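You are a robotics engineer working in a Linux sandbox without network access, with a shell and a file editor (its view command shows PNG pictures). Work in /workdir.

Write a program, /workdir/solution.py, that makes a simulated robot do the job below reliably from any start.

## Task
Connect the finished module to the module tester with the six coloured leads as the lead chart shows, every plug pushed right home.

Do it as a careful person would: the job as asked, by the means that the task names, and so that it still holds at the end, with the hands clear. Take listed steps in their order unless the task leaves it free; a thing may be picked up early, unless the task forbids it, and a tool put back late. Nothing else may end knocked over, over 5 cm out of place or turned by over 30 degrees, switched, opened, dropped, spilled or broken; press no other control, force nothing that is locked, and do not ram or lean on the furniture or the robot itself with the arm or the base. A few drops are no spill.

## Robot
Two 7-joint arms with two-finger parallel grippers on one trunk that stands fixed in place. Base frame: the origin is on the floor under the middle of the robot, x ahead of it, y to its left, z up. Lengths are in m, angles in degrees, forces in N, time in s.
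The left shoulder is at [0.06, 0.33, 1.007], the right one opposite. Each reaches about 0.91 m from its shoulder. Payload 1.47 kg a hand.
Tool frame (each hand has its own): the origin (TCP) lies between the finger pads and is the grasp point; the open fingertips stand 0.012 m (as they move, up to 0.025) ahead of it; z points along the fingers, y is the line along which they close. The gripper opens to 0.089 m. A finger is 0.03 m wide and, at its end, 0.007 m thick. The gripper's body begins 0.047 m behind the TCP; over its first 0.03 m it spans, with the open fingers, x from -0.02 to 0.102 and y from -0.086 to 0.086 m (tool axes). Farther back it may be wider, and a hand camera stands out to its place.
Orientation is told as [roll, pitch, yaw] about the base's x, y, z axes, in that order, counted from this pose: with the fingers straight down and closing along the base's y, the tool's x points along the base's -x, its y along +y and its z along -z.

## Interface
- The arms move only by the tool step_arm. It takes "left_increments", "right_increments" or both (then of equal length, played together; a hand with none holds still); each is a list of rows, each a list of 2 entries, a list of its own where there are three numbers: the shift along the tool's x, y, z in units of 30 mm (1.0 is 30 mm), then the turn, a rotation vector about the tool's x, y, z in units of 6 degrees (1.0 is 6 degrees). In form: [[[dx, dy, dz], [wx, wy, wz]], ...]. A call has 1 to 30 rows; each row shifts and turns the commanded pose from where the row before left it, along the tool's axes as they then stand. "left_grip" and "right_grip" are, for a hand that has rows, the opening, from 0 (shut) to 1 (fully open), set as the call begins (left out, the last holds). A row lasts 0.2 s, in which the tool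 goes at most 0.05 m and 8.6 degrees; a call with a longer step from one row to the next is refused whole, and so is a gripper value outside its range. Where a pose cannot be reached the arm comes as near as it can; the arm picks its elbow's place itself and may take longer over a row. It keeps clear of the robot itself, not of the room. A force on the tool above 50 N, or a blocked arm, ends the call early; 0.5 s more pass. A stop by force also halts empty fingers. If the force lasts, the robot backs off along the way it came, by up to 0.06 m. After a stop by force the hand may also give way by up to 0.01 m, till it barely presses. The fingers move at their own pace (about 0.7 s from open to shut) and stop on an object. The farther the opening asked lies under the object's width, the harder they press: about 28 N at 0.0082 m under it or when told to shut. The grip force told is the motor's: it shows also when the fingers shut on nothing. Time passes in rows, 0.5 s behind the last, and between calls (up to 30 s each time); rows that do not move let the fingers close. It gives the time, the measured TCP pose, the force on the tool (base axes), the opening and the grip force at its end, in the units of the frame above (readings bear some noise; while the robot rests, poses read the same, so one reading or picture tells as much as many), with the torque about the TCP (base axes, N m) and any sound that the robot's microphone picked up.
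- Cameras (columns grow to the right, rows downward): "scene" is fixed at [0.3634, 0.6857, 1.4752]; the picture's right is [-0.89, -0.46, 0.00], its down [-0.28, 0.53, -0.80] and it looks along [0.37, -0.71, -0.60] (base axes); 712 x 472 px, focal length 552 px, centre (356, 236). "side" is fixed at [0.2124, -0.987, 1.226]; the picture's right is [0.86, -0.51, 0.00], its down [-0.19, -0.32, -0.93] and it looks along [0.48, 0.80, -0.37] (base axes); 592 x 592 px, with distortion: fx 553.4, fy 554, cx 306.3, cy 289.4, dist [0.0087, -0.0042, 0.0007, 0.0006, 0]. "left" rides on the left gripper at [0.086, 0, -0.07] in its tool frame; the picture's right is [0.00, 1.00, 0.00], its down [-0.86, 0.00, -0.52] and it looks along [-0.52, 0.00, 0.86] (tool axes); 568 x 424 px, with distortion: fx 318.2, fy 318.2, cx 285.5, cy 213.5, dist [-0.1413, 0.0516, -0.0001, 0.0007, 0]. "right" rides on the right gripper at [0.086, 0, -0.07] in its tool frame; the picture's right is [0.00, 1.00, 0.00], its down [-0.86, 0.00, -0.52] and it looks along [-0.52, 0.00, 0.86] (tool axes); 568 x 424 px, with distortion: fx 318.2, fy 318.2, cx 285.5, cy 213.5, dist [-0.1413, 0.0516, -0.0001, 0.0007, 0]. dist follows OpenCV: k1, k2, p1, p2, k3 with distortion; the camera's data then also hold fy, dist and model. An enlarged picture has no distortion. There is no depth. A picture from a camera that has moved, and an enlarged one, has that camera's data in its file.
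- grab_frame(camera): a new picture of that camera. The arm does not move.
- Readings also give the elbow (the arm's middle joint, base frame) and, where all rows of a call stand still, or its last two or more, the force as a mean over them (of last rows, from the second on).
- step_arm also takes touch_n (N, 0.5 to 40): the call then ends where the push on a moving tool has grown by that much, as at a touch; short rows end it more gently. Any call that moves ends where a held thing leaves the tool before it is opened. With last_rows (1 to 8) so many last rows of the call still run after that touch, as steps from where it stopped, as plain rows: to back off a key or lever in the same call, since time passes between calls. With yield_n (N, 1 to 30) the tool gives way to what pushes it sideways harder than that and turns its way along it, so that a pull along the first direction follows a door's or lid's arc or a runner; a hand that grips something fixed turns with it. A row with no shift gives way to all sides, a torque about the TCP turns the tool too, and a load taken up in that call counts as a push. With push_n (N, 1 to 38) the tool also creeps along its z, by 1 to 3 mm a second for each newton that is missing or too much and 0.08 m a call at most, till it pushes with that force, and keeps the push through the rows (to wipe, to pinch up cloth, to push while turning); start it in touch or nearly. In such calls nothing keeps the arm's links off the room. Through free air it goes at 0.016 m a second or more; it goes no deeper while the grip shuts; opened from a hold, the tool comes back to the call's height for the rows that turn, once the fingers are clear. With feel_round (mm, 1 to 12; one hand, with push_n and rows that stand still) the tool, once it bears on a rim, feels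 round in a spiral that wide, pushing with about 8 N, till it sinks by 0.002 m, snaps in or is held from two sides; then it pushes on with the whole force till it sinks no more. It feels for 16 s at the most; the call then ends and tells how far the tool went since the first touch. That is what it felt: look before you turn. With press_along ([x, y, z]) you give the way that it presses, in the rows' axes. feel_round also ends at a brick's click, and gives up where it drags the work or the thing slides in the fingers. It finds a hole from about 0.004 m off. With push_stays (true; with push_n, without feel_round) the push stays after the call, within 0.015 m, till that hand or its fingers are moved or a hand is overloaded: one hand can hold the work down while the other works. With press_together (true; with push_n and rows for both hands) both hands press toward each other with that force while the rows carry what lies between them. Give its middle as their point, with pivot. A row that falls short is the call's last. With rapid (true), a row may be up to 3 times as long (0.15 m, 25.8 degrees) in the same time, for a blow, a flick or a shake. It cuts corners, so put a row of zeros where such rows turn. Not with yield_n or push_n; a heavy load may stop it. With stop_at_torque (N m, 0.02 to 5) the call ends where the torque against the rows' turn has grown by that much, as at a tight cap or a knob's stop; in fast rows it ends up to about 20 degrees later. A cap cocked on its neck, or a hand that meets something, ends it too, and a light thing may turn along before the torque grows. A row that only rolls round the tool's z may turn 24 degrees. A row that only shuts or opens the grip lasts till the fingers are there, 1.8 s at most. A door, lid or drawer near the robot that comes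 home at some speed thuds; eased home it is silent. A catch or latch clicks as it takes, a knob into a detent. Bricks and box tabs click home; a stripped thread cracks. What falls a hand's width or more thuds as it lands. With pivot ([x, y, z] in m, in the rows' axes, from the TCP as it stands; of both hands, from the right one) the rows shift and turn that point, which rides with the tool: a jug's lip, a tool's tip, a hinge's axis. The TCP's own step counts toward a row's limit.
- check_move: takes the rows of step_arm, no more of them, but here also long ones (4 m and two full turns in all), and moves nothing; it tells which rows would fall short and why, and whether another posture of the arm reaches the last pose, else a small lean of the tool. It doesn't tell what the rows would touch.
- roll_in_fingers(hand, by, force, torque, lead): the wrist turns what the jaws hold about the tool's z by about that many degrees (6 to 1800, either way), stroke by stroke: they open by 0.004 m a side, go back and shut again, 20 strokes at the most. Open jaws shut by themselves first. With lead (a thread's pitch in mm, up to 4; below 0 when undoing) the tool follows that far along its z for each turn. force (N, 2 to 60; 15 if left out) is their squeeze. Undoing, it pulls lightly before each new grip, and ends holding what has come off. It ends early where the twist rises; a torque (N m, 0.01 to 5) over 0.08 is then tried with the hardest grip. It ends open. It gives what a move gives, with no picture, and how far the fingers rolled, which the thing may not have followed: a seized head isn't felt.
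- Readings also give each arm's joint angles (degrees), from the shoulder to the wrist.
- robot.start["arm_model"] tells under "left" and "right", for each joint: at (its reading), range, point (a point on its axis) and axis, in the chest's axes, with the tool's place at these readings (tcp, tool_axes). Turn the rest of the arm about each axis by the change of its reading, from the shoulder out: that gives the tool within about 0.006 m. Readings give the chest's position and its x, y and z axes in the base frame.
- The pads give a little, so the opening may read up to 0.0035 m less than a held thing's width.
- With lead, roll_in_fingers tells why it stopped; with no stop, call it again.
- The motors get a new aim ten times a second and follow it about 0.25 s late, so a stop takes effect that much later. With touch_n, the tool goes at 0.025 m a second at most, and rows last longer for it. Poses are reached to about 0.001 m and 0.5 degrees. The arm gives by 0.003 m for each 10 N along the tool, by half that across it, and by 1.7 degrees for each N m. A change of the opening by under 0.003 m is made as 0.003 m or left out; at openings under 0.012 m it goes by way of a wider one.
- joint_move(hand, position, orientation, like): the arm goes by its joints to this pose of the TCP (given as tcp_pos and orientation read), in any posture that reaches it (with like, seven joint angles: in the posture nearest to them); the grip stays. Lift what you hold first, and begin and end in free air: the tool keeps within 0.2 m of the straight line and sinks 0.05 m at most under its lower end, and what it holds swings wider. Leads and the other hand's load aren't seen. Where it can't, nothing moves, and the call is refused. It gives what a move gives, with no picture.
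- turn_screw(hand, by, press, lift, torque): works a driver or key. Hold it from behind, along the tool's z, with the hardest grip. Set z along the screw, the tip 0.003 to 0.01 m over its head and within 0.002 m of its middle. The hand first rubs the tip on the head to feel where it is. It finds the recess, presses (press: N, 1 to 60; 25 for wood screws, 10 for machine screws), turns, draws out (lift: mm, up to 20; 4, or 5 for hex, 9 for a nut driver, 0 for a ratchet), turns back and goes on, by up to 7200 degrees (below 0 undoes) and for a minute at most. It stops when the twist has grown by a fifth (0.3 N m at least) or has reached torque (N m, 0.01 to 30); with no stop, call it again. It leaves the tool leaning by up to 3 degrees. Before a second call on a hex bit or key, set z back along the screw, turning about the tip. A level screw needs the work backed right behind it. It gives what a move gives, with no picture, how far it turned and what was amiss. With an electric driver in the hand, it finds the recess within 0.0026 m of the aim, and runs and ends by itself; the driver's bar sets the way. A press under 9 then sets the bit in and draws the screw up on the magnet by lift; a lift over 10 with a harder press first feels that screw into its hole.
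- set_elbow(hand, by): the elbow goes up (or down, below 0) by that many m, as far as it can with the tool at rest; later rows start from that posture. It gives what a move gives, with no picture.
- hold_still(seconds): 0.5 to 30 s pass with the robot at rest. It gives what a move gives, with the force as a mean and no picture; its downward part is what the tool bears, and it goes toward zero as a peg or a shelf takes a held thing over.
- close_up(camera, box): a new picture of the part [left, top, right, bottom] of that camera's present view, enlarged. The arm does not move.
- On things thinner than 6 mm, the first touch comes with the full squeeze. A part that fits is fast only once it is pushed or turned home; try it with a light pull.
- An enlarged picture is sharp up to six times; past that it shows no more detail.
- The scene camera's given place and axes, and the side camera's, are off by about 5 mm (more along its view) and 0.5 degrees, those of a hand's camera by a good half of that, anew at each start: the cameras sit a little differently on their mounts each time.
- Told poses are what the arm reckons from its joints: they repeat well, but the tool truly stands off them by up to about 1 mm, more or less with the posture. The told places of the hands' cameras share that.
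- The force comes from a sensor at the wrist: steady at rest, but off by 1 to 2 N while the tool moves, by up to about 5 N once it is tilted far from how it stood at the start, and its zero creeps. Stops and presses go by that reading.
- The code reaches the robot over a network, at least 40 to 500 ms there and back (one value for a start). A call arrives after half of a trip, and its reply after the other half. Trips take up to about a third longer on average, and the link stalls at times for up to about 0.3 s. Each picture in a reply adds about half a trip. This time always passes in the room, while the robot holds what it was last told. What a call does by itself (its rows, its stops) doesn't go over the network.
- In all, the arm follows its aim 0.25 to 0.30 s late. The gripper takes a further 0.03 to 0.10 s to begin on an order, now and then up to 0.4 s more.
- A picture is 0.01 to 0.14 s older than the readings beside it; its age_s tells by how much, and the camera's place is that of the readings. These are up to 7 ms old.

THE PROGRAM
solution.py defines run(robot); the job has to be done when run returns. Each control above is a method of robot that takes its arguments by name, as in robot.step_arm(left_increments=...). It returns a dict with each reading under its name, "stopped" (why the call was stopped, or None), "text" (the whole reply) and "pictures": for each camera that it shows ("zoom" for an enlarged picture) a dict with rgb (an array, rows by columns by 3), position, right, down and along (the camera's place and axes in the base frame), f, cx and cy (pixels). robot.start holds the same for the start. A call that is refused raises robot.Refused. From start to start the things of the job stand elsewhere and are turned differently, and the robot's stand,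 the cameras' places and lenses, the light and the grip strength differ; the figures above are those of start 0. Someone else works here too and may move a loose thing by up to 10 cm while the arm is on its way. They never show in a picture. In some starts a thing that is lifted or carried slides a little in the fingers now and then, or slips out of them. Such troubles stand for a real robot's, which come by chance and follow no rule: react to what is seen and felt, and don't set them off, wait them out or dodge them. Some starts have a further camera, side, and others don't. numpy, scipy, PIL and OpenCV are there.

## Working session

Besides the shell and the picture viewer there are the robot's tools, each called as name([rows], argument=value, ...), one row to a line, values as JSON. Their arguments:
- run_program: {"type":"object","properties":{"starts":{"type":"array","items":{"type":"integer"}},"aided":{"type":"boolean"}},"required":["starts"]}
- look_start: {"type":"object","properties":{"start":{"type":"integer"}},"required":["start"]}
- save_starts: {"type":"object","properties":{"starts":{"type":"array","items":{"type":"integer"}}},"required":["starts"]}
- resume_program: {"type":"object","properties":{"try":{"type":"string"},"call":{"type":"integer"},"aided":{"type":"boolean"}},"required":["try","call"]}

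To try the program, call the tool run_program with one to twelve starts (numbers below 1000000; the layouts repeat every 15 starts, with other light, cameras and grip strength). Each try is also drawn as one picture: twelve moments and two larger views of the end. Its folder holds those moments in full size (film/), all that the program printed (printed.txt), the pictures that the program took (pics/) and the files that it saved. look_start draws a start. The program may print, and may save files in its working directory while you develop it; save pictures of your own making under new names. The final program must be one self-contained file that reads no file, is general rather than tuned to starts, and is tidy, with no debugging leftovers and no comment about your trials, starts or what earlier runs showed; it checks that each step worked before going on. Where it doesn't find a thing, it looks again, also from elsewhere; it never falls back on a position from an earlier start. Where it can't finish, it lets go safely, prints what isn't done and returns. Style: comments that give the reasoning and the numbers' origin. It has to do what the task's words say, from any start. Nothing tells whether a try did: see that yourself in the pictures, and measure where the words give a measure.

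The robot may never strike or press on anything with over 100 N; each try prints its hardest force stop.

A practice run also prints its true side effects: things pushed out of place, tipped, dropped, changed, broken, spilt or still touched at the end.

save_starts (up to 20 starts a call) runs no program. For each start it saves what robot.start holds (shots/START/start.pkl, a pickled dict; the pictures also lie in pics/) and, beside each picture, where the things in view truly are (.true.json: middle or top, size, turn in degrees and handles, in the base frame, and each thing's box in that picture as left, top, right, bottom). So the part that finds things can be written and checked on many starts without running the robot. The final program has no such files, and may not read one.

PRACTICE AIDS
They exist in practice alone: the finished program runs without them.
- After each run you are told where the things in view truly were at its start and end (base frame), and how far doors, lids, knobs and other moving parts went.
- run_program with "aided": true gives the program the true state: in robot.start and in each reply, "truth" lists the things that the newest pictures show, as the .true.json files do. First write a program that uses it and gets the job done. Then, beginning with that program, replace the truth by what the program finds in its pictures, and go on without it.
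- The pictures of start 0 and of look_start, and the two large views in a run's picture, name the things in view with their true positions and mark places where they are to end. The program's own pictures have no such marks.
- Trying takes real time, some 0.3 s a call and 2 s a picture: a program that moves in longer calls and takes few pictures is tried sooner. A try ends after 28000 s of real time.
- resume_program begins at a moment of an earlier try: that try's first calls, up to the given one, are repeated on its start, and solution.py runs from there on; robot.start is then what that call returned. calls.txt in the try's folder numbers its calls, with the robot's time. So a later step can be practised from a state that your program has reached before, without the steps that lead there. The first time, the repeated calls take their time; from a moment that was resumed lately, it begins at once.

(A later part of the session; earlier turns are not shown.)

```bash
cd /workdir; cat src/e_job.py; cat src/z_debug.py
```

```text
# ---------------------------------------------------------------- the job

KINDS = ("module", "tester")
SLACK = 0.38             # two plugs of a lead may be so far apart without pulling; the cord is 0.42 m long
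SNAG = 8                 # N: well over a dragged lead's pull, well under what unseats a plug
PUSH = 21                # N: a plug snaps home at about 15


class Job:
    def __init__(self, robot):
        self.arms = [Arm(robot, "left"), Arm(robot, "right")]
        self.station = None
        self.bench_tint = {}                                 # as each arm's camera sees it
        self.loose = {colour: [] for colour in CHART}        # the plugs on the bench, as last seen
        self.last_seen = {}                                  # colour -> where to look first for a lost plug
        self.doubted = []                                    # what passed for a plug from afar, but not from close by
        self.overlaps = Counter()                            # (upper lead, lower lead) -> evidence

    # ------------------------------------------------------------ getting about

    def rise(self, arm):
        """The pose over the hand from which it can go anywhere: high, and drawn in from the edge of its reach."""
        high = arm.aim.copy()
        high[2] = max(high[2], self.station.top + TRAVEL_HEIGHT)
        while not arm.reaches(high) and np.linalg.norm((high[:3] - arm.shoulder)[:2]) > 0.5:
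            high[:3] -= 0.01 * heading(bearing(high[:3] - arm.shoulder))
        return high

    def route(self, arm, target):
        """An empty hand's way to a pose; large turns are made over the bench's front, where the wrist is free."""
        if np.linalg.norm((target - arm.aim)[:3]) < 0.04 and np.abs(target - arm.aim)[3:].max() < 15:
            return [target]
        start, over = self.rise(arm), target.copy()
        over[2] = max(over[2], self.station.top + TRAVEL_HEIGHT)
        while not arm.reaches(over) and over[0] > self.station.lane:
            over[0] -= 0.01
        if abs(target[3] - start[3]) < 40:
            return [start, over, target]
        front = [np.r_[min(each[0], self.station.lane + 0.05), each[1:]] for each in (start, over)]
        return [start, *front, over, target]

    def park(self, arm):
        if not arm.parked:
            arm.go(*self.route(arm, arm.park_pose))
            arm.reset_posture()

    def give_room(self, arm):
        for other in self.arms:
            if other is not arm:
                self.park(other)

    # ------------------------------------------------------------ looking

    def set_up(self):
        for arm in self.arms:
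            arm.reset_posture()
        boxes = []
        for arm, kind in zip(self.arms, KINDS):
            boxes.append(measure_box(arm, kind))
            # Most of what lies right before a box is bare bench.
            back, across = np.meshgrid(np.arange(0.02, 0.12, 0.004), np.arange(-0.1, 0.1, 0.004))
            box = boxes[-1]
            arm.must_go(pose(box.middle - 0.12 * box.inward + 0.16 * UP, box.yaw, 0), settle=1)
            view = arm.look()
            patch = box.middle - back[..., None] * box.inward + across[..., None] * box.left - SOCKET_HEIGHT * UP
            self.bench_tint[arm] = np.median(tint_and_light(view.sample(view.project(patch)))[0], axis=(0, 1))
            arm.must_go(arm.park_pose)
            arm.reset_posture()
        self.station = Station(*boxes)

    def bench_map(self, arm, view, middle, half_size):
        maps = colour_maps(view, self.bench_tint[arm])
        middle = np.array([*middle[:2], self.station.top + PLUG_RADIUS])
        return BenchMap(view, maps, self.station.hidden(view, arm), middle, half_size), maps

    def survey(self, place, colours, turn=0):
        """Look down on a part of the bench, and note the loose plugs of these colours there."""
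        # The arm on that side does it, but near the middle one that is already out will do.
        arm = min(self.arms, key=lambda arm: abs(place[1] - arm.shoulder[1]) + 0.25 * arm.parked)
        self.give_room(arm)
        yaw = bearing(place - arm.shoulder) + turn * arm.side
        target = pose([*(place - 0.08 * heading(yaw))[:2], self.station.top + 0.24], yaw, 8)
        while not arm.reaches(target):
            target[:3] -= 0.01 * heading(bearing(target[:3] - arm.shoulder))
        arm.must_go(*self.route(arm, target), opening=WIDE_OPEN, settle=1)
        view = arm.look()
        bench, maps = self.bench_map(arm, view, place, 0.2)
        for colour in colours:
            seen = [p for p in self.loose[colour] if not bench.shows(p)]
            for score, rough in bench.plugs(colour):
                plug, quality = fit_plug(view, rough, (0.006, 0.004, 0.0005, 12, 2), maps[colour])
                plug.trust = score + quality / 2 - 0.4 * any(plug.is_near(p, 0.015) for p in self.doubted)
                log('  seen', colour, plug.centre, round(plug.yaw), round(score, 2), round(quality, 2))
                if plug.trust > 1.1 and bench.shows(plug) and self.station.clearance(plug.centre) > 0.004:
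                    seen = [p for p in seen if not plug.is_near(p, 0.014)] + [plug]
            self.loose[colour] = sorted(seen, key=lambda p: -p.trust - 0.3 * p.fresh)[:len(self.open_ends(colour))]
        return bench

    def places_to_search(self):
        """Views that between them cover the bench before and beside the boxes."""
        module, tester = self.station.boxes.values()
        return [box.middle + inward * box.inward + side * across * box.left
                for box, side in ((module, 1), (tester, -1))
                for inward, across in ((-0.09, -0.03), (-0.03, 0.24), (0.17, 0.24))]

    def find(self, colour, near=None):
        """The lead's loose plugs; if some are missing, look where they should be, then all over, from two sides."""
        places = self.places_to_search()
        if near is not None:
            places = [near] + sorted(places, key=lambda place: np.linalg.norm(place - near))
        for turn, place in product((0, 50), places):
            if len(self.loose[colour]) == len(self.open_ends(colour)):
                break
            self.survey(place, [colour], turn)
        return self.loose[colour]

    def look_closely(self, grip):
        """From the hover: the plug as it lies now, or None."""
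        arm, expected = grip.arm, grip.plug
        view = arm.look_at(expected.centre, 0.06)
        bench, maps = self.bench_map(arm, view, expected.centre, 0.06)
        guesses = [p for _, p in bench.plugs(expected.colour) if p.is_near(expected, 0.03)] or [expected]
        # A shiny pin and a cord can look alike, so try both ways round.
        fits = [fit_plug(view, Plug(p.colour, p.centre, p.yaw + turn), (0.005, 0.004, 0.001, 10, 3), maps[p.colour])
                for p in guesses for turn in (0, 180)]
        plug, quality = max(fits, key=lambda fit: fit[1])
        log('  hover', np.array([f[1] for f in fits]), 'moved', (plug.centre - expected.centre) @ expected.axes * 1000, round(wrap(plug.yaw - expected.yaw)), 'rise', round(plug.rise, 1), 'fill', round(filling(view, maps[plug.colour], plug), 2))
        draw(view, plug, 'hover', expected, self.bench_tint[arm])
        return plug if quality > 0.5 and filling(view, maps[plug.colour], plug) > 0.35 else None

    def gap_at(self, arm, home):
        """How far a plug stands out from home, seen from above the sockets; None if it is not there."""
        view = arm.look_at(home.centre, 0.04)
        plug, clearness = slide_plug(view, home, np.arange(-0.018, 0.003, 0.00025))
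        plug, quality = fit_plug(view, plug, (0.001, 0.001, 0.0003, 1.5, 1.5))
        gap = (home.centre - plug.centre) @ home.along
        log('  seat', home.colour, 'gap', round(gap * 1000, 2), 'clear', round(clearness, 2), 'q', round(quality, 2))
        draw(view, plug, 'seat', home)
        return gap if quality > 0.45 else None

    # ------------------------------------------------------------ handling

    def pick_up(self, grip, goal):
        """Go over the plug, look again, and take it. Gives the grip as it was made."""
        arm, colour = grip.arm, grip.plug.colour
        arm.must_go(*self.route(arm, grip.hover), opening=LOOK_OPENING, settle=2)
        plug = self.look_closely(grip)
        self.loose[colour].remove(grip.plug)
        if plug is None or not plug.is_near(grip.plug, 0.015):
            # If one plug has moved, the other may have too.
            self.loose[colour] = []
            self.doubted += [grip.plug] * (plug is None)
            raise Trouble(f"the {colour} plug is not where it was seen")
        turned = abs(wrap(plug.yaw - grip.plug.yaw)) > 25
        options = (Grip(arm, plug, grip.backward, grip.tilt, grip.lean + more * np.sign(grip.lean), grip.to_insert)
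                   for more in (0, 1.5, 3))
        grip = next((g for g in options if g.is_clear(self.station)), None)
        if turned or grip is None or abs(grip.yaw - arm.aim[3]) > 30:
            self.loose[colour].append(plug)
            raise Trouble(f"the {colour} plug needs another grip")
        arm.must_go(grip.hover, opening=GRASP_OPENING)
        arm.must_go(shifted(grip.grasp, -0.02 * grip.down), settle=1)
        arm.go(shifted(grip.grasp, -0.004 * grip.down), step=0.005, touch_n=3) and self.touch_down(grip)
        width = arm.grip(0.0)
        log('  width', width)
        # The pads give a little; a cord caught with the plug would add 4 mm.
        if not 0.0125 < width < 0.0162:
            arm.grip(GRASP_OPENING + 0.004)
            arm.go(grip.hover)
            self.loose[colour].append(plug)
            raise Trouble(f"the {colour} plug was not gripped cleanly")
        grip.held = (plug.centre - arm.aim[:3]) @ axes_of(arm.aim)
        return grip

    def touch_down(self, grip):
        arm = grip.arm
        arm.go(shifted(grip.grasp, 0.002 * grip.down), step=0.001, touch_n=2)
        log('  touch', round((grip.grasp - arm.aim)[:3] @ grip.down * 1000, 1), bool(arm.reply['stopped']))
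        arm.go(shifted(arm.aim, -0.0005 * grip.down))

    def carry(self, grip, *path, **options):
        arm = grip.arm
        if not arm.go(*path, touch_n=SNAG, **options):
            raise Trouble(f"the {grip.plug.colour} plug did not get there ({arm.reply['stopped'] or 'out of reach'})")
        if arm.read("width") < 0.011:
            raise Trouble(f"the {grip.plug.colour} plug slipped out of the fingers")

    def lay_down(self, grip, goal):
        """Lower the held plug onto the bench, let go and draw the hand up."""
        arm = grip.arm
        down = grip.hand_at(goal)
        arm.go(shifted(down, 0.008 * UP), touch_n=SNAG)
        arm.go(shifted(down, -0.001 * UP), step=0.002, touch_n=2)
        log('  laid', round((arm.aim - down)[2] * 1000, 1), bool(arm.reply['stopped']))
        arm.grip(GRASP_OPENING + 0.004)
        arm.go(shifted(arm.aim, HOVER * UP))
        self.loose[goal.colour].append(goal)

    def check_hold(self, grip, home):
        """Measure how the plug now sits in the fingers, and correct the grip by it."""
        arm = grip.arm
        axes = axes_of(arm.aim)
        expected = Plug(home.colour, arm.aim[:3] + axes @ grip.held, arm.aim[3], arm.aim[4] - grip.tilt)
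        view = arm.look_at(expected.centre, 0.04)
        plug, clearness = slide_plug(view, expected, np.arange(-0.008, 0.008, 0.0003), rises=(-8, -4, 0, 4, 8))
        plug, quality = fit_plug(view, plug, (0.002, 0.0007, 0.001, 0.7, 3))
        slid = (plug.centre - expected.centre) @ expected.axes
        log('  in hand', slid * 1000, 'rise', round(plug.rise - expected.rise, 1), 'yaw', round(plug.yaw - expected.yaw, 1), 'clear', round(clearness, 2), 'q', round(quality, 2), arm.read('width'))
        draw(view, plug, 'hand', expected)
        if quality < 0.4 or slid[0] < -0.0035:
            raise Trouble(f"the {home.colour} plug sits badly in the fingers")
        grip.held = (plug.centre - arm.aim[:3]) @ axes
        grip.tilt -= plug.rise - expected.rise

    def push_home(self, grip, home):
        """Feel the pin into its hole and push until it goes no further. Tells whether it snapped."""
        arm = grip.arm
        pin = PIN_TIP - BODY_HALF
        self.carry(grip, grip.hand_at(home, -(pin + 0.012) * home.along))
        self.carry(grip, grip.hand_at(home, -(pin + 0.002) * home.along), step=0.004, settle=2)
        if DEBUG: draw(arm.look_at(home.centre, 0.04), Plug(home.colour, arm.aim[:3] + axes_of(arm.aim) @ grip.held, home.yaw), 'ready')
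        before = arm.aim
        arm.send([arm.aim] * 3, push_n=PUSH, feel_round=4, press_along=(home.along @ axes_of(arm.aim)).tolist())
        short = (grip.hand_at(home) - arm.aim)[:3] @ home.axes
        log('  pushed: short', short * 1000, extra(arm.reply))
        if DEBUG: draw(arm.look_at(home.centre, 0.04), Plug(home.colour, arm.aim[:3] + axes_of(arm.aim) @ grip.held, home.yaw), 'pushed')
        return "snap" in arm.reply["text"], short[0]

    def plug_in(self, grip, kind):
        arm, colour = grip.arm, grip.plug.colour
        home = self.station.home(colour, kind)
        self.carry(grip, *grip.carry(self.station, home)[:-2], settle=2)
        self.check_hold(grip, home)
        snapped, short = self.push_home(grip, home)
        if not snapped and short > 0.004:
            arm.go(shifted(arm.aim, -0.03 * home.along), step=0.01)
            raise Trouble(f"the {colour} plug did not go into the {kind}")
        self.release_seated(arm, home)
        self.station.seated.add((colour, kind))
        gap = self.gap_at(arm, home)

    def release_seated(self, arm, home):
        """Open, and draw the fingers back and up without touching the plug."""
        arm.grip(GRASP_OPENING + 0.002)
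        back = shifted(arm.aim, -0.003 * home.along)
        arm.must_go(back, shifted(back, 0.03 * UP), step=0.015)
        arm.must_go(pose(home.centre + 0.115 * UP, arm.aim[3], 8), opening=LOOK_OPENING, settle=1)

    def let_go(self, grip):
        """After a mishap: lay down what the hand may still hold, in the lane, and get clear."""
        arm = grip.arm
        centre = arm.aim[:3] + axes_of(arm.aim) @ grip.held
        if self.station.clearance(centre * [1, 1, 0] + self.station.top * UP) < 0.06 and centre[0] < self.station.lane + 0.12:
            centre[0] = self.station.lane
        centre[0] = max(centre[0], self.station.lane)
        goal = Plug(grip.plug.colour, [*centre[:2], self.station.top + PLUG_RADIUS], grip.plug.yaw + arm.aim[3] - grip.yaw)
        if arm.read("width") > 0.011:
            arm.go(grip.hand_at(goal, (centre[2] - goal.centre[2]) * UP), touch_n=2 * SNAG)
            self.lay_down(grip, goal)
        self.loose[goal.colour] = []
        self.last_seen[goal.colour] = goal.centre

    def move(self, plug, goals, kind=None):
        """Bring a plug to the first of the goals that an arm can manage: into a socket, if kind is given.

        Tells whether there was such a goal.
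        """
        if not plug.fresh:
            self.loose[plug.colour].remove(plug)
            self.last_seen[plug.colour] = plug.centre
            return True
        found = grips(self.station, self.arms, plug, kind is not None)
        ways = ((grip, goal) for goal in goals for grip in found if grip.gets_to(self.station, goal))
        for grip, goal in islice(ways, 12):
            arm = grip.arm
            self.give_room(arm)
            if arm.can_follow([*self.route(arm, grip.hover), grip.grasp, *grip.carry(self.station, goal)]):
                break
            log('  cannot', arm.name, grip.backward, grip.tilt, grip.lean, round(grip.yaw))
        else:
            return False
        log(f"@{max(a.reply['clock'] for a in self.arms):.0f}s", plug.colour, plug.centre[:2], round(plug.yaw), '->', kind or goal.centre[:2], arm.name, 'back' if grip.backward else 'fwd', grip.tilt, grip.lean)
        self.last_seen[plug.colour] = plug.centre
        grip = self.pick_up(grip, goal)
        try:
            if kind:
                self.plug_in(grip, kind)
            else:
                self.carry(grip, *grip.carry(self.station, goal)[:-1])
                self.lay_down(grip, goal)
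        except Trouble:
            self.let_go(grip)
            raise
        finally:
            # Cords are springy and brush each other, so any plug may have shifted.
            for other in chain(*self.loose.values()):
                other.fresh = False
        for other in self.loose[plug.colour]:
            pull = other.centre - goal.centre
            if np.linalg.norm(pull) > SLACK:     # it has been dragged along
                other.centre, other.trust = goal.centre + pull * SLACK / np.linalg.norm(pull), 1.2
        return True

    # ------------------------------------------------------------ what to do next

    def open_ends(self, colour):
        return [kind for kind in KINDS if (colour, kind) not in self.station.seated]

    def ends(self, colour):
        """Which loose plug goes to which box: the left one to the module, so that the cord gets no loop."""
        plugs, kinds = list(self.find(colour, self.last_seen.get(colour))), self.open_ends(colour)
        if len(plugs) < len(kinds):
            raise Trouble(f"a plug of the {colour} lead was not found")
        if len(plugs) == 2:
            a, b = plugs
            side_by_side = a.is_near(b, 0.1) and a.along @ b.along > 0.7
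            plugs.sort(key=lambda p: -p.centre @ (a.axes[:, 1] if side_by_side else heading(90)))
        return dict(zip(kinds, plugs))

    def free_places(self, plug, wanted):
        """Resting places clear of all loose plugs, the nearest to the wanted y first."""
        others = [p for plugs in self.loose.values() for p in plugs if p is not plug]
        places = [place for place in self.station.resting_places(plug.colour)
                  if all(np.linalg.norm(place.centre - p.centre) > 0.045 for p in others)
                  and (not place.is_near(plug, 0.025) or place.along @ plug.along < 0.95)]
        return sorted(places, key=lambda place: round(abs(place.centre[1] - wanted) / 0.015))

    def clear_the_way(self, colour):
        """Move other leads' plugs out from where this lead's cord will lie. Tells whether it moved one."""
        left, right = (self.station.home(colour, kind).centre for kind in KINDS)
        for other in CHART:
            if other == colour or not any(right[1] - 0.045 < p.centre[1] < left[1] + 0.045 and p.centre[0] < left[0]
                                          for p in self.loose[other]):
                continue
            ends = self.ends(other)
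            side = np.sign(np.mean([p.centre[1] for p in ends.values()]) - (left[1] + right[1]) / 2)
            edge = left[1] + 0.07 if side > 0 else right[1] - 0.07
            # The end that belongs on that side goes first, and farthest.
            for kind, plug in sorted(ends.items(), key=lambda end: side * KINDS.index(end[0])):
                wanted = side * max(side * self.station.home(other, kind).centre[1], side * edge)
                places = [place for place in self.free_places(plug, wanted) if side * (place.centre[1] - edge) > 0]
                if side * (wanted - plug.centre[1]) > 0.025 and self.move(plug, places):
                    return True
        return False

    def advance(self, colour):
        """Make one move toward connecting a lead."""
        ends = self.ends(colour)
        homes = {kind: self.station.home(colour, kind) for kind in ends}

        def may_go_in(kind):
            """The other plug must lie on its own side of this socket, and within the cord's reach."""
            side = 1 if kind == "tester" else -1
            return all(side * (p.centre[1] - homes[kind].centre[1]) > 0.035 and p.is_near(homes[kind], SLACK)
                       for other, p in ends.items() if other != kind)

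        # The plug nearer the robot goes first, else the other's cord would be laid across it.
        for kind in sorted(filter(may_go_in, ends), key=lambda kind: ends[kind].centre[0]):
            plug, home = ends[kind], homes[kind]
            handy = (place for place in self.free_places(plug, home.centre[1])
                     if any(grip.gets_to(self.station, home) for grip in grips(self.station, self.arms, place, True)))
            if self.move(plug, [home], kind) or self.move(plug, handy):
                return
        # The lead lies off to one side: bring the end with the longer way to the middle first.
        for kind in sorted(ends, key=lambda kind: -abs(ends[kind].centre[1] - homes[kind].centre[1])):
            if self.move(ends[kind], self.free_places(ends[kind], self.station.gap[1])):
                return
        raise Trouble(f"no plug of the {colour} lead can be taken")

    def connect(self, colour):
        for _ in range(24):
            if not self.open_ends(colour):
                return
            try:
                self.clear_the_way(colour) or self.advance(colour)
            except Trouble as trouble:
                print(f"Trying again: {trouble}."[:150]); log('  TROUBLE', trouble)

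    def order(self):
        """The leads before the boxes first, from the middle outward; of two that cross, the upper one first."""
        def distance(colour):
            return np.mean([abs(p.centre[1] - self.station.gap[1]) for p in self.loose[colour]] or [1.0])

        waiting = sorted(CHART, key=distance)
        # The lead with the shortest span ends up inside the other cords' arcs, so it must precede them.
        order = [min(CHART, key=lambda c: np.linalg.norm(np.subtract(*[self.station.home(c, k).centre for k in KINDS])))]
        waiting.remove(order[0])
        order.append(waiting.pop(0))
        while waiting:
            free = [c for c in waiting if all(self.overlaps[o, c] <= self.overlaps[c, o] + 3 for o in waiting)]
            order.append((free or waiting)[0])
            waiting.remove(order[-1])
        return order

    def work(self):
        self.set_up()
        for place in self.places_to_search():
            bench = self.survey(place, CHART)
            self.overlaps.update({pair: bench.lies_over(*pair) for pair in permutations(TINTS, 2)})
        log({k: v for k, v in self.overlaps.items() if v > 2}, self.order())
        for colour in self.order()[:LEADS]:
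            self.connect(colour)
        for arm in self.arms:
            self.park(arm)


def run(robot):
    job = Job(robot)
    job.work()
    print("seated:", len(job.station.seated), job.arms[0].reply["clock"])


DEBUG = True
LEADS = 6
import os, time, re, pickle
np.set_printoptions(precision=3, suppress=True, linewidth=200)
_n = [0]
def log(*a):
    with open('log.txt', 'a') as f: print(*a, file=f)
def extra(reply):
    t = reply['text']; m = re.search(r'first touch: (\[.*?\])', t); h = re.search(r'heard: (.*)', t); s = reply['stopped'] or ''
    return f"went {m and m.group(1)} heard {h and h.group(1)} " + ('' if 'it sank and bears' in s else s)
def draw(view, plug, name, expected=None, tint=None):
    im = view.rgb.astype('u1').copy(); _n[0] += 1
    if expected is not None:
        pickle.dump(({**view.__dict__, 'rgb': im.copy()}, expected.__dict__, tint), open(f'd{_n[0]:03d}_{name}_{plug.colour}.pkl', 'wb'))
    for u in view.project(plug.place(outline(view, plug)[0])):
        cv2.circle(im, tuple(int(round(c)) for c in u), 1, (255, 0, 255), -1)
    cv2.putText(im, str(_n[0]), (5, 30), 0, 1, (255, 255, 0), 2)
    cv2.imwrite(f'd{_n[0]:03d}_{name}_{plug.colour}.jpg', im[..., ::-1])
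    log(f'  [d{_n[0]}]')
```

```bash
cd /workdir; cat src/b_boxes.py; cat lg.py mont.py dv.py mk.sh; ls runs; ls runs/009_start1 | head -100
```

```text
# ---------------------------------------------------------------- the module and the tester

class Box:
    """The module or the tester: the middle of its socket row and the way into its sockets."""

    def __init__(self, kind, middle, yaw):
        self.kind, self.middle, self.yaw = kind, np.asarray(middle), yaw
        self.inward, self.left = heading(yaw), heading(yaw + 90)
        self.sockets = self.middle + np.outer((2.5 - np.arange(6)) * PITCH, self.left)

    def socket(self, label):
        return self.sockets[LABELS[self.kind].index(label)]


def disc(radius, size, cell):
    """A disc with a soft rim, in a square of 2 * size + 1 cells."""
    distance = np.hypot(*np.mgrid[-size:size + 1, -size:size + 1]) * cell
    return np.float32(np.clip((radius - distance) / cell + 0.5, 0, 1))


def peak_offset(before, at, after):
    """Where the parabola through three samples has its top, in samples."""
    return np.clip(0.5 * (after - before) / np.maximum(2 * at - before - after, 1e-9), -1, 1)


def find_rings(view, middle, left, half_width, half_height, cell, reach=0.012, least=0.7):
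    """Socket rings in the picture, as points on the upright plane through middle.

    The picture is redrawn on that plane, where each socket is a pale round ring about a dark
    hole. The lowest of the three colour channels makes both fronts dark.
    """
    across, up = np.meshgrid(np.arange(-half_width, half_width, cell), np.arange(-half_height, half_height, cell))
    plane = middle + across[..., None] * left + up[..., None] * UP
    flat = view.sample(view.project(plane)).min(2)
    size = round(reach / cell)
    ring = cv2.GaussianBlur(disc(RING_RADIUS, size, cell) - disc(HOLE_RADIUS, size, cell), (0, 0), 1.0)
    match = cv2.matchTemplate(flat, ring, cv2.TM_CCOEFF_NORMED)
    peaks = (match > least) & (match == cv2.dilate(match, np.ones((size, size), np.uint8)))
    found = []
    for row, column in np.argwhere(peaks[1:-1, 1:-1]) + 1:
        found.append(plane[row + size, column + size]
                     + cell * peak_offset(*match[row, column - 1:column + 2]) * left
                     + cell * peak_offset(*match[row - 1:row + 2, column]) * UP)
    return np.array(found).reshape(-1, 3)


def spot_box(view, kind, distance):
    """A first estimate of a box from one picture, supposing its front about so far ahead."""
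    rings = find_rings(view, np.array([view.at[0] + distance, view.at[1], view.at[2] - 0.15]),
                       heading(90), 0.4, 0.1, 0.001, least=0.6)
    # The row is level: put the rings at one height, and let the known pitch give the scale.
    rays = rings - view.at
    level = rays / -rays[:, 2:]
    ends = [(a, b) for a in level for b in level if a[1] > b[1]]
    # Shortest first: every second ring of the two boxes together also makes an even row.
    for first, last in sorted(ends, key=lambda pair: np.linalg.norm(pair[0] - pair[1])):
        drop = 5 * PITCH / np.linalg.norm(first - last)
        row = np.linspace(first, last, 6)
        misses = np.linalg.norm(row[:, None] - level, axis=2).min(1) * drop
        box = Box(kind, view.at + row.mean(0) * drop, bearing(first - last) - 90)
        if misses.max() > 0.005 or abs(box.yaw) > 40:
            continue
        between = view.sample(view.project((box.sockets[1:] + box.sockets[:-1])[None] / 2))[0]
        orange = between[:, 0] > 2 * between[:, 2]
        if np.all(orange == (kind == "module")):       # the module's front is orange, the tester's slate
            return box
    return None


def adjust(box, sightings):
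    """Fit the box and the camera's offset on its mount to rings seen from several sides.

    Weights: rings are found to about 0.2 pixels, a told pose is good to about 0.3 mm and 0.06
    degrees, and the camera sits within about 3 mm and 0.3 degrees of its told place.
    """
    def misfit(x):
        sockets = Box(box.kind, x[:3], np.degrees(x[3])).sockets
        parts = [x[4:7] / 0.003, x[7:10] / 0.005]
        for (picture, which, pixels), own in zip(sightings, x[10:].reshape(-1, 6)):
            error = (View(picture, x[4:10] + own).project(sockets[which]) - pixels).ravel() / 0.2
            parts += [error / (1 + (error / 3) ** 2) ** 0.25, own[:3] / 0.0003, own[3:] / 0.001]
        return np.concatenate(parts)

    start = np.r_[box.middle, np.radians(box.yaw), np.zeros(6 + 6 * len(sightings))]
    fit = least_squares(misfit, start, x_scale=0.001)
    if np.sqrt(np.mean(fit.fun ** 2)) > 2:
        raise Trouble(f"the pictures of the {box.kind} do not agree")
    return Box(box.kind, fit.x[:3], np.degrees(fit.x[3])), fit.x[4:10]


def measure_box(arm, kind):
    """Find a box with this arm's camera, then measure it closely and calibrate the camera on it."""
    box = None
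    for x, across, height in ((0.50, 0.12, 0.93), (0.46, 0.26, 0.95), (0.46, 0.0, 0.95), (0.53, 0.16, 0.91)):
        arm.must_go(pose([x, across * arm.side, height], 0, 32), opening=WIDE_OPEN, settle=2)
        view = arm.look()
        box = spot_box(view, kind, 0.31) or spot_box(view, kind, 0.25) or spot_box(view, kind, 0.38)
        if box:
            break
    else:
        raise Trouble(f"the {kind} was not found")
    # Turning the hand about the row shows where the camera sits on it; the row stays in the
    # part of the picture that the fingers leave free.
    sightings = []
    for turn, tilt, back, over in ((0, 30, 0.09, 0.06), (25, 18, 0.06, 0.08), (50, 25, 0.10, 0.085), (5, 5, 0.05, 0.10)):
        yaw = box.yaw + turn * arm.side
        arm.must_go(pose(box.middle - back * heading(yaw) + over * UP, yaw, tilt), settle=3)
        picture = arm.picture()
        view = View(picture, np.zeros(6))
        rings = find_rings(view, box.middle, box.left, 0.13, 0.03, 0.0005, least=0.85)
        gaps = np.linalg.norm(rings[:, None] - box.sockets, axis=2)
        seen, which = np.nonzero(gaps < 0.012)
        if len(seen) >= 3:
            sightings.append((picture, which, view.project(rings[seen])))
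    if len(sightings) < 3:
        raise Trouble(f"the {kind}'s sockets were not seen from close by")
    box, arm.camera_offset = adjust(box, sightings)
    return box
import sys,re
# usage: lg.py dir [full|from to]
t=open(sys.argv[1]+'/log.txt').read(); mode=sys.argv[2] if len(sys.argv)>2 else 'brief'
for blk in t.split('\n@'):
    L=blk.split('\n')
    if mode=='brief': keep=[L[0]]+[l.strip()[:110] for l in L[1:] if re.match(r'  (TROUBLE|cannot|FINAL|NOTE)',l)]+re.findall(r'\[d\d+\]',blk)[:1]
    else:
        try: tt=float(L[0].split('s')[0])
        except: tt=0
        if len(sys.argv)>3 and not float(sys.argv[2])<=tt<=float(sys.argv[3]): continue
        keep=[l.strip()[:170] for l in L if mode!='full' or not l.startswith('  seen')]
    if not keep[0].startswith('  seen'): print(re.sub(r' +',' ',' | '.join(keep)))
import sys
from PIL import Image
def mont(files,out,cols=3,scale=1.0):
    ims=[Image.open(f).convert('RGB') for f in files]
    if scale!=1: ims=[i.resize((int(i.width*scale),int(i.height*scale)),Image.LANCZOS) for i in ims]
    w=max(i.width for i in ims);h=max(i.height for i in ims)
    W=Image.new('RGB',(w*min(cols,len(ims)),h*((len(ims)+cols-1)//cols)))
    for k,i in enumerate(ims): W.paste(i,((k%cols)*w,(k//cols)*h))
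    W.save(out)
if __name__=='__main__':
    mont(sys.argv[4:],sys.argv[1],int(sys.argv[2]),float(sys.argv[3]))
import json, glob, pickle, numpy as np, cv2, os
np.set_printoptions(precision=3, suppress=True, linewidth=170)
def src(*names):
    g={}; exec(compile(''.join(open(f'/workdir/src/{n}.py').read() for n in names),'sol','exec'),g); return g
def loadpic(f):
    f=f.replace('.png','').replace('.json','')
    p=json.load(open(f+'.json')); p={k:(np.array(v) if isinstance(v,list) else v) for k,v in p.items()}
    p['rgb']=cv2.imread(f+'.png')[...,::-1].copy(); return p
def truth(s):
    seen={}
    for f in glob.glob(f'/workdir/shots/{s%15}/pics/*.true.json'):
        for t in json.load(open(f))['things']:
            if 'plug' in t['name']: seen[(t['name'].split()[0],tuple(t['centre']))]=t['yaw']+90
    return [(k[0],np.array(k[1]),v) for k,v in seen.items()]
def save(name,im): cv2.imwrite(name,np.clip(im,0,255).astype('u1')[...,::-1])
cat src/a_base.py src/b_boxes.py src/c_plugs.py src/d_plan.py src/e_job.py src/z_debug.py > solution.py; python -m pyflakes solution.py 2>/dev/null; python -c "import solution"
002_start0
003_start0
004_start0
005_start0
006_start0
006_start11
006_start2
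006_start5
006_start8
006_start9
007_start0
007_start1
007_start10
007_start12
007_start13
007_start14
007_start3
007_start4
007_start6
007_start7
008_start1
008_start4
009_start1
009_start2
009_start4
calls.txt
d001_hover_white.jpg
d001_hover_white.pkl
d002_hand_white.jpg
d002_hand_white.pkl
d003_ready_white.jpg
d004_pushed_white.jpg
d005_seat_white.jpg
d005_seat_white.pkl
d006_hover_white.jpg
d006_hover_white.pkl
d007_hand_white.jpg
d007_hand_white.pkl
d008_ready_white.jpg
d009_pushed_white.jpg
d010_seat_white.jpg
d010_seat_white.pkl
d011_hover_black.jpg
d011_hover_black.pkl
d012_hand_black.jpg
d012_hand_black.pkl
d013_ready_black.jpg
d014_pushed_black.jpg
d015_seat_black.jpg
d015_seat_black.pkl
d016_hover_black.jpg
d016_hover_black.pkl
d017_hand_black.jpg
d017_hand_black.pkl
d018_ready_black.jpg
d019_pushed_black.jpg
d020_seat_black.jpg
d020_seat_black.pkl
d021_hover_green.jpg
d021_hover_green.pkl
d022_hover_green.jpg
d022_hover_green.pkl
d023_hover_green.jpg
d023_hover_green.pkl
d024_hand_green.jpg
d024_hand_green.pkl
d025_ready_green.jpg
d026_pushed_green.jpg
d027_seat_green.jpg
d027_seat_green.pkl
d028_hover_green.jpg
d028_hover_green.pkl
d029_hover_green.jpg
d029_hover_green.pkl
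d030_hand_green.jpg
d030_hand_green.pkl
d031_ready_green.jpg
d032_pushed_green.jpg
d033_seat_green.jpg
d033_seat_green.pkl
d034_hover_yellow.jpg
d034_hover_yellow.pkl
d035_hover_yellow.jpg
d035_hover_yellow.pkl
d036_hand_yellow.jpg
d036_hand_yellow.pkl
d037_ready_yellow.jpg
d038_pushed_yellow.jpg
d039_seat_yellow.jpg
d039_seat_yellow.pkl
d040_hover_yellow.jpg
d040_hover_yellow.pkl
d041_hand_yellow.jpg
d041_hand_yellow.pkl
d042_ready_yellow.jpg
d043_pushed_yellow.jpg
d044_seat_yellow.jpg
d044_seat_yellow.pkl
d045_hover_red.jpg
d045_hover_red.pkl
d046_hover_red.jpg
d046_hover_red.pkl
d047_hand_red.jpg
d047_hand_red.pkl
d048_ready_red.jpg
d049_pushed_red.jpg
d050_seat_red.jpg
d050_seat_red.pkl
d051_hover_red.jpg
d051_hover_red.pkl
d052_hand_red.jpg
d052_hand_red.pkl
d053_hover_red.jpg
d053_hover_red.pkl
d054_hand_red.jpg
d054_hand_red.pkl
d055_ready_red.jpg
d056_pushed_red.jpg
d057_seat_red.jpg
d057_seat_red.pkl
d058_hover_blue.jpg
d058_hover_blue.pkl
d059_hover_blue.jpg
d059_hover_blue.pkl
d060_hand_blue.jpg
```

```bash
cd /workdir; python lg.py runs/009_start1
```

```text
75s white [ 0.54 -0.091] 93 -> module left fwd 10 0 | [d1]
118s white [ 0.63 -0.091] -12 -> tester right fwd 10 0 | [d6]
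151s black [0.577 0.067] -59 -> tester right fwd 10 0 | [d11]
198s black [0.633 0.09 ] 21 -> module left fwd 10 0 | [d16]
241s green [ 0.824 -0.332] 14 -> [ 0.644 -0.031] right back -30 -16 | [d21]
306s green [ 0.653 -0.293] -45 -> [ 0.624 -0.185] right back -40 -16 | [d22]
353s green [ 0.623 -0.188] -11 -> tester right fwd 10 0 | [d23]
393s green [ 0.645 -0.032] -1 -> module left fwd 10 0 | TROUBLE the green plug needs another grip | [d28]
398s green [ 0.648 -0.032] 4 -> module left fwd 10 -7 | [d29]
449s yellow [0.808 0.302] 5 -> [ 0.644 -0.031] left fwd 10 0 | [d34]
501s yellow [0.61 0.248] 55 -> module left fwd 10 0 | [d35]
546s yellow [ 0.649 -0.03 ] -12 -> tester right fwd 10 0 | [d40]
593s red [ 0.749 -0.421] 9 -> [ 0.644 -0.031] right fwd 10 0 | [d45]
646s red [ 0.592 -0.315] -60 -> tester right fwd 10 0 | [d46]
680s red [ 0.641 -0.014] 17 -> module right fwd 10 0 | TROUBLE the red plug sits badly in the fingers | [d51]
719s red [0.587 0.046] 56 -> module left fwd 10 0 | [d53]
751s blue [0.753 0.416] -12 -> [ 0.644 -0.031] left fwd 10 0 | [d58]
804s blue [0.571 0.264] 67 -> module left fwd 10 0 | [d59]
848s blue [ 0.635 -0.051] -30 -> tester right fwd 10 0 | TROUBLE the blue plug needs another grip | TROUBLE no plug of the blue lead can be taken | TROUBLE no plug of the blue lead can be taken | TROUBLE no plug of the blue lead can be taken | TROUBLE no plug of the blue lead can be taken | TROUBLE no plug of the blue lead can be taken | TROUBLE no plug of the blue lead can be taken | TROUBLE no plug of the blue lead can be taken | TROUBLE no plug of the blue lead can be taken | TROUBLE no plug of the blue lead can be taken | TROUBLE no plug of the blue lead can be taken | TROUBLE no plug of the blue lead can be taken | TROUBLE no plug of the blue lead can be taken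 | TROUBLE no plug of the blue lead can be taken | TROUBLE no plug of the blue lead can be taken | TROUBLE no plug of the blue lead can be taken | TROUBLE no plug of the blue lead can be taken | TROUBLE no plug of the blue lead can be taken | TROUBLE no plug of the blue lead can be taken | [d64]
```

```bash
cd /workdir; python lg.py runs/009_start1 350 450; python mont.py v/m.png 3 0.8 runs/009_start1/d0{29,30,31,32,33}*.jpg runs/009_start1/d044*.jpg; ls runs/009_start1/film runs/009_start1/*.png
```

```text
353s green [ 0.623 -0.188] -11 -> tester right fwd 10 0 | hover [0.972 0.64 ] moved [ 0.712 0.867 -0.815] 0 rise 0.8 fill 1.0 | [d23] | touch 0.8 True | width 0.0148 | in hand [ 3.092 0.599 -0.628] rise -2.6 yaw 1.0 clear 0.25 q 0.56 0.0148 | [d24] | [d25] | pushed: short [-4.835 -0.492 -0.578] went [0.012, -0.0001, 0.0021] heard snap | [d26] | seat green gap -0.14 clear 0.25 q 0.71 | [d27] | seen green [ 0.645 -0.032 0.748] -1 1.16 0.77
393s green [ 0.645 -0.032] -1 -> module left fwd 10 0 | hover [0.589 0.513] moved [ 3.506 -0.544 -0.393] 5 rise -5.7 fill 1.0 | [d28] | TROUBLE the green plug needs another grip
398s green [ 0.648 -0.032] 4 -> module left fwd 10 -7 | hover [0.598 0.504] moved [-0.18 -0.055 0.118] 0 rise -6.0 fill 1.0 | [d29] | touch 1.5 True | width 0.0148 | in hand [2.239 0.39 0.154] rise -8.2 yaw 0.2 clear 0.33 q 0.77 0.0148 | [d30] | [d31] | pushed: short [3.701 1.022 0.267] went [0.0013, -0.0009, -0.0005] heard None | [d32] | seat green gap 14.97 clear 0.2 q 0.37 | [d33] | seen yellow [0.808 0.302 0.748] 5 1.16 1.0 | seen yellow [0.803 0.358 0.748] 5 1.16 1.0
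449s yellow [0.808 0.302] 5 -> [ 0.644 -0.031] left fwd 10 0 | hover [0.868 0.746] moved [-0.39 0.006 0.113] 1 rise 0.9 fill 1.0 | [d34] | touch 1.3 True | width 0.0148 | laid -0.7 True | seen yellow [0.61 0.248 0.748] 55 1.16 1.0
runs/009_start1/film.png

runs/009_start1/film:
00_0s.png
01_28s.png
02_68s.png
03_96s.png
04_140s.png
05_186s.png
06_287s.png
07_356s.png
08_513s.png
09_634s.png
10_834s.png
11_887s.png
```

View /workdir/v/m.png

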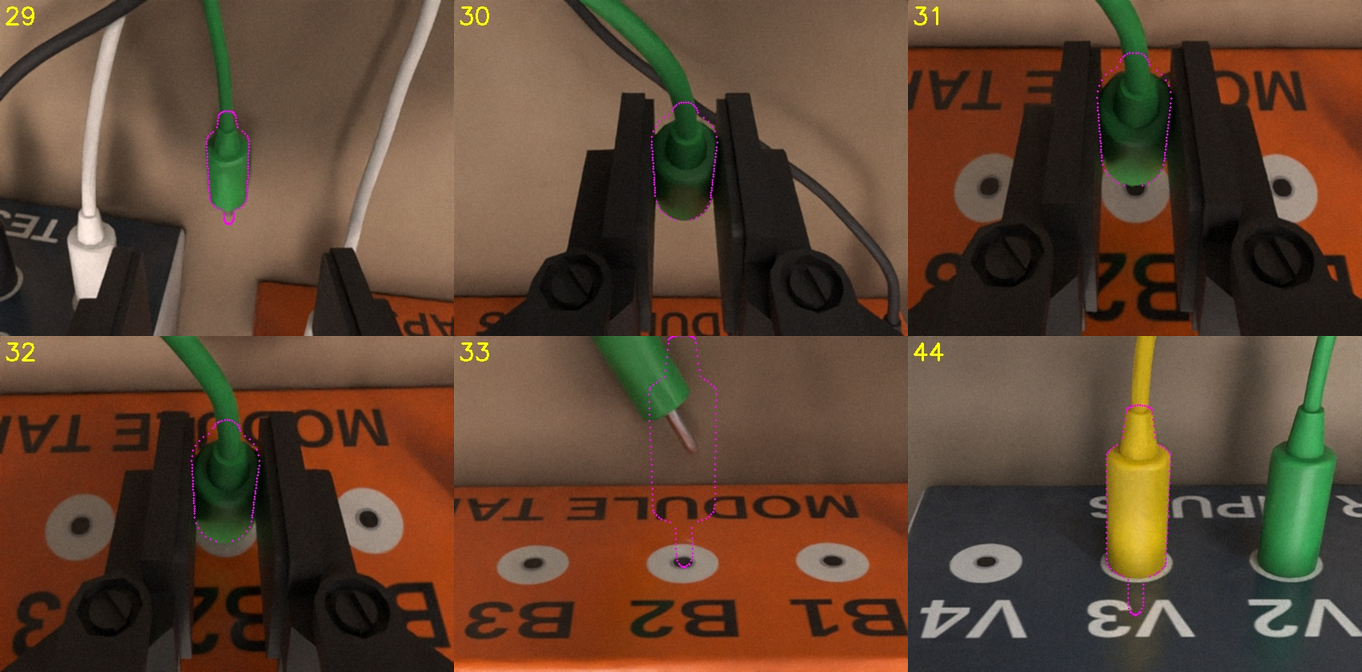

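```bash
cd /workdir; python lg.py runs/009_start4 full | grep -o "^[0-9]*s [a-z]* \[[^]]*\] -*[0-9]* -> [a-z]* [a-z]*\|in hand[^|]*\|pushed[^|]*| \[d[0-9]*\]\|seat [a-z]* gap[^|]*" | paste -sd' ' | sed 's/ \([0-9]*s [a-z]* \[\)/\n\1/g' | cut -c1-250; wc -l runs/009_*/calls.txt; ls runs/009_start4/pics | wc -l
```

```text
140s white [ 0.56 -0.131] 97 -> module left in hand [-0.041 0.074 -0.695] rise 1.7 yaw 0.5 clear 0.4 q 0.7 0.0148  pushed: short [ 2.049 0.642 -0.015] went [0.0062, -0.0002, 0.0006] heard None | [d7] seat white gap 4.53 clear 0.29 q 0.82 
186s white [ 0.626 -0.109] 0 -> tester right in hand [1.703 0.536 0.06 ] rise -3.5 yaw 0.5 clear 0.25 q 0.58 0.0148  pushed: short [-4.788 -0.594 -1.015] went [0.0131, -0.0013, 0.003] heard snap | [d12] seat white gap -2.34 clear 0.34 q 0.59 
226s black [0.576 0.075] -84 -> tester right in hand [-0.494 0.891 -0.391] rise 0.4 yaw -0.5 clear 0.39 q 0.92 0.0148  pushed: short [ 2.647 -0.466 -0.486] went [0.0075, -0.001, 0.0008] heard None | [d17] seat black gap 2.76 clear 0.42 q 0.77 
274s black [0.605 0.131] 92 -> module left in hand [-0.581 0.94 0.182] rise -2.1 yaw -0.0 clear 0.23 q 0.74 0.0148  pushed: short [-3.276 0.664 -1.055] went [0.0122, 0.0003, 0.0019] heard snap | [d22] seat black gap -1.29 clear 0.46 q 0.83 
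377s green [ 0.594 -0.294] -51 -> tester right in hand [-0.618 0.942 -0.482] rise 0.6 yaw 0.0 clear 0.31 q 0.82 0.0148  pushed: short [-1.415 -0.663 -0.35 ] went [0.0109, -0.0015, 0.0009] heard snap | [d28] seat green gap -0.22 clear 0.25 q 0.72 
415s green [ 0.59 -0.006] 17 -> module right
436s green [ 0.591 -0.008] 21 -> module right in hand [-1.857 0.885 -0.117] rise -3.1 yaw 0.4 clear 0.21 q 0.59 0.0148  pushed: short [10.425 -0.015 -5.287] went [0.0045, -0.0003, 0.0065] heard None | [d35]
502s green [0.524 0.121] 56 -> module left in hand [ 1.179 0.414 -0.242] rise 0.1 yaw 0.3 clear 0.36 q 0.87 0.0148  pushed: short [-4.404 0.426 0.501] went [0.0126, 0.0003, -0.0004] heard snap | [d39] seat green gap -0.56 clear 0.47 q 0.86 
644s yellow [ 0.601 -0.001] -17 -> tester right in hand [ 0.215 0.625 -0.907] rise -1.4 yaw 0.3 clear 0.35 q 0.73 0.0148  pushed: short [-3.612 -0.97 1.437] went [0.0116, -0.001, -0.0003] heard snap | [d46] seat yellow gap 0.96 clear 0.23 q 0.74 
693s yellow [0.61 0.081] 31 -> module left in hand [ 1.104 -0.657 -0.583] rise 0.4 yaw 0.2 clear 0.37 q 0.93 0.0148  pushed: short [ 1.539 0.787 -0.163] went [0.0065, -0.0004, 0.0005] heard None | [d51] seat yellow gap 3.85 clear 0.35 q 0.83 
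776s blue [0.552 0.292] 57 -> module left in hand [ 0.141 0.627 -0.663] rise 1.0 yaw 0.4 clear 0.36 q 0.88 0.0148  pushed: short [-2.299 0.132 -1.06 ] went [0.0118, 0.0004, 0.001] heard snap | [d57] seat blue gap -0.89 clear 0.42 q 0.83 
819s blue [ 0.598 -0.015] -19 -> tester right in hand [-2.551 0.683 0.294] rise -4.6 yaw 0.0 clear 0.3 q 0.49 0.0148  pushed: short [ 7.158 0.371 -0.878] went [0.0033, -0.0009, 0.0007] heard None | [d62]
872s blue [ 0.562 -0.083] -58 -> tester right in hand [-5.987 0.741 -0.636] rise 1.2 yaw 0.5 clear 0.26 q 0.57 0.0148 
901s blue [ 0.563 -0.105] -36 -> tester right in hand [-2.287 0.788 0.091] rise -0.9 yaw -0.3 clear 0.23 q 0.49 0.0148  pushed: short [10.919 2.916 0.343] went [0.0079, -0.005, 0.0004] heard None | [d68]
943s blue [ 0.566 -0.098] -56 -> tester right in hand [ 1.691 0.727 -0.687] rise -7.4 yaw -0.1 clear 0.29 q 0.91 0.0148  pushed: short [3.55 1.441 1.206] went [0.0091, -0.0037, -0.0008] heard None | [d72] seat blue gap 12.12 clear 0.18 q 0.62 
1052s red [ 0.507 -0.266] -67 -> tester right in hand [ 2.053 0.539 -0.518] rise 1.0 yaw 0.6 clear 0.21 q 0.55 0.0148  pushed: short [7.184 2.396 5.672] went [0.0056, -0.0035, -0.005] heard None | [d78]
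1096s red [ 0.558 -0.242] -24 -> tester right in hand [0.292 0.719 0.229] rise -5.5 yaw 0.5 clear 0.26 q 0.56 0.0148  pushed: short [5.517 1.869 0.766] went [0.0104, -0.0033, 0.0002] heard None | [d82]
1137s red [ 0.561 -0.239] -19 -> tester right in hand [-0.07 0.304 -0.494] rise 1.2 yaw -0.2 clear 0.42 q 0.91 0.0148  pushed: short [ 4.264 1.269 -0.402] went [0.0108, -0.0022, 0.0009] heard None | [d86]
1177s red [ 0.561 -0.239] -17 -> tester right in hand [ 0.751 0.735 -0.18 ] rise -5.1 yaw 0.2 clear 0.22 q 0.6 0.0148  pushed: short [-3.311 2.225 -0.92 ] went [0.0183, -0.0053, 0.0019] heard snap | [d90] seat red gap -0.32 clear 0.3 q 0.34 
  428 runs/009_start1/calls.txt
  630 runs/009_start2/calls.txt
  614 runs/009_start4/calls.txt
 1672 total
286
```

```bash
cd /workdir; python mont.py v/m.png 4 0.62 runs/009_start4/d0{06,07,08,33,34,35,60,61,62,66,67,68,76,77,78,86}*.jpg; grep -c . runs/009_start4/calls.txt; grep -n "push_n" runs/009_start4/calls.txt | head -3 | cut -c1-400; head -5 runs/009_start4/calls.txt | cut -c1-300
```

```text
614
1 2.0 s joint_move
2 4.3 s joint_move
3 7.3 s step_arm
4 7.4 s grab_frame
5 9.4 s step_arm
```

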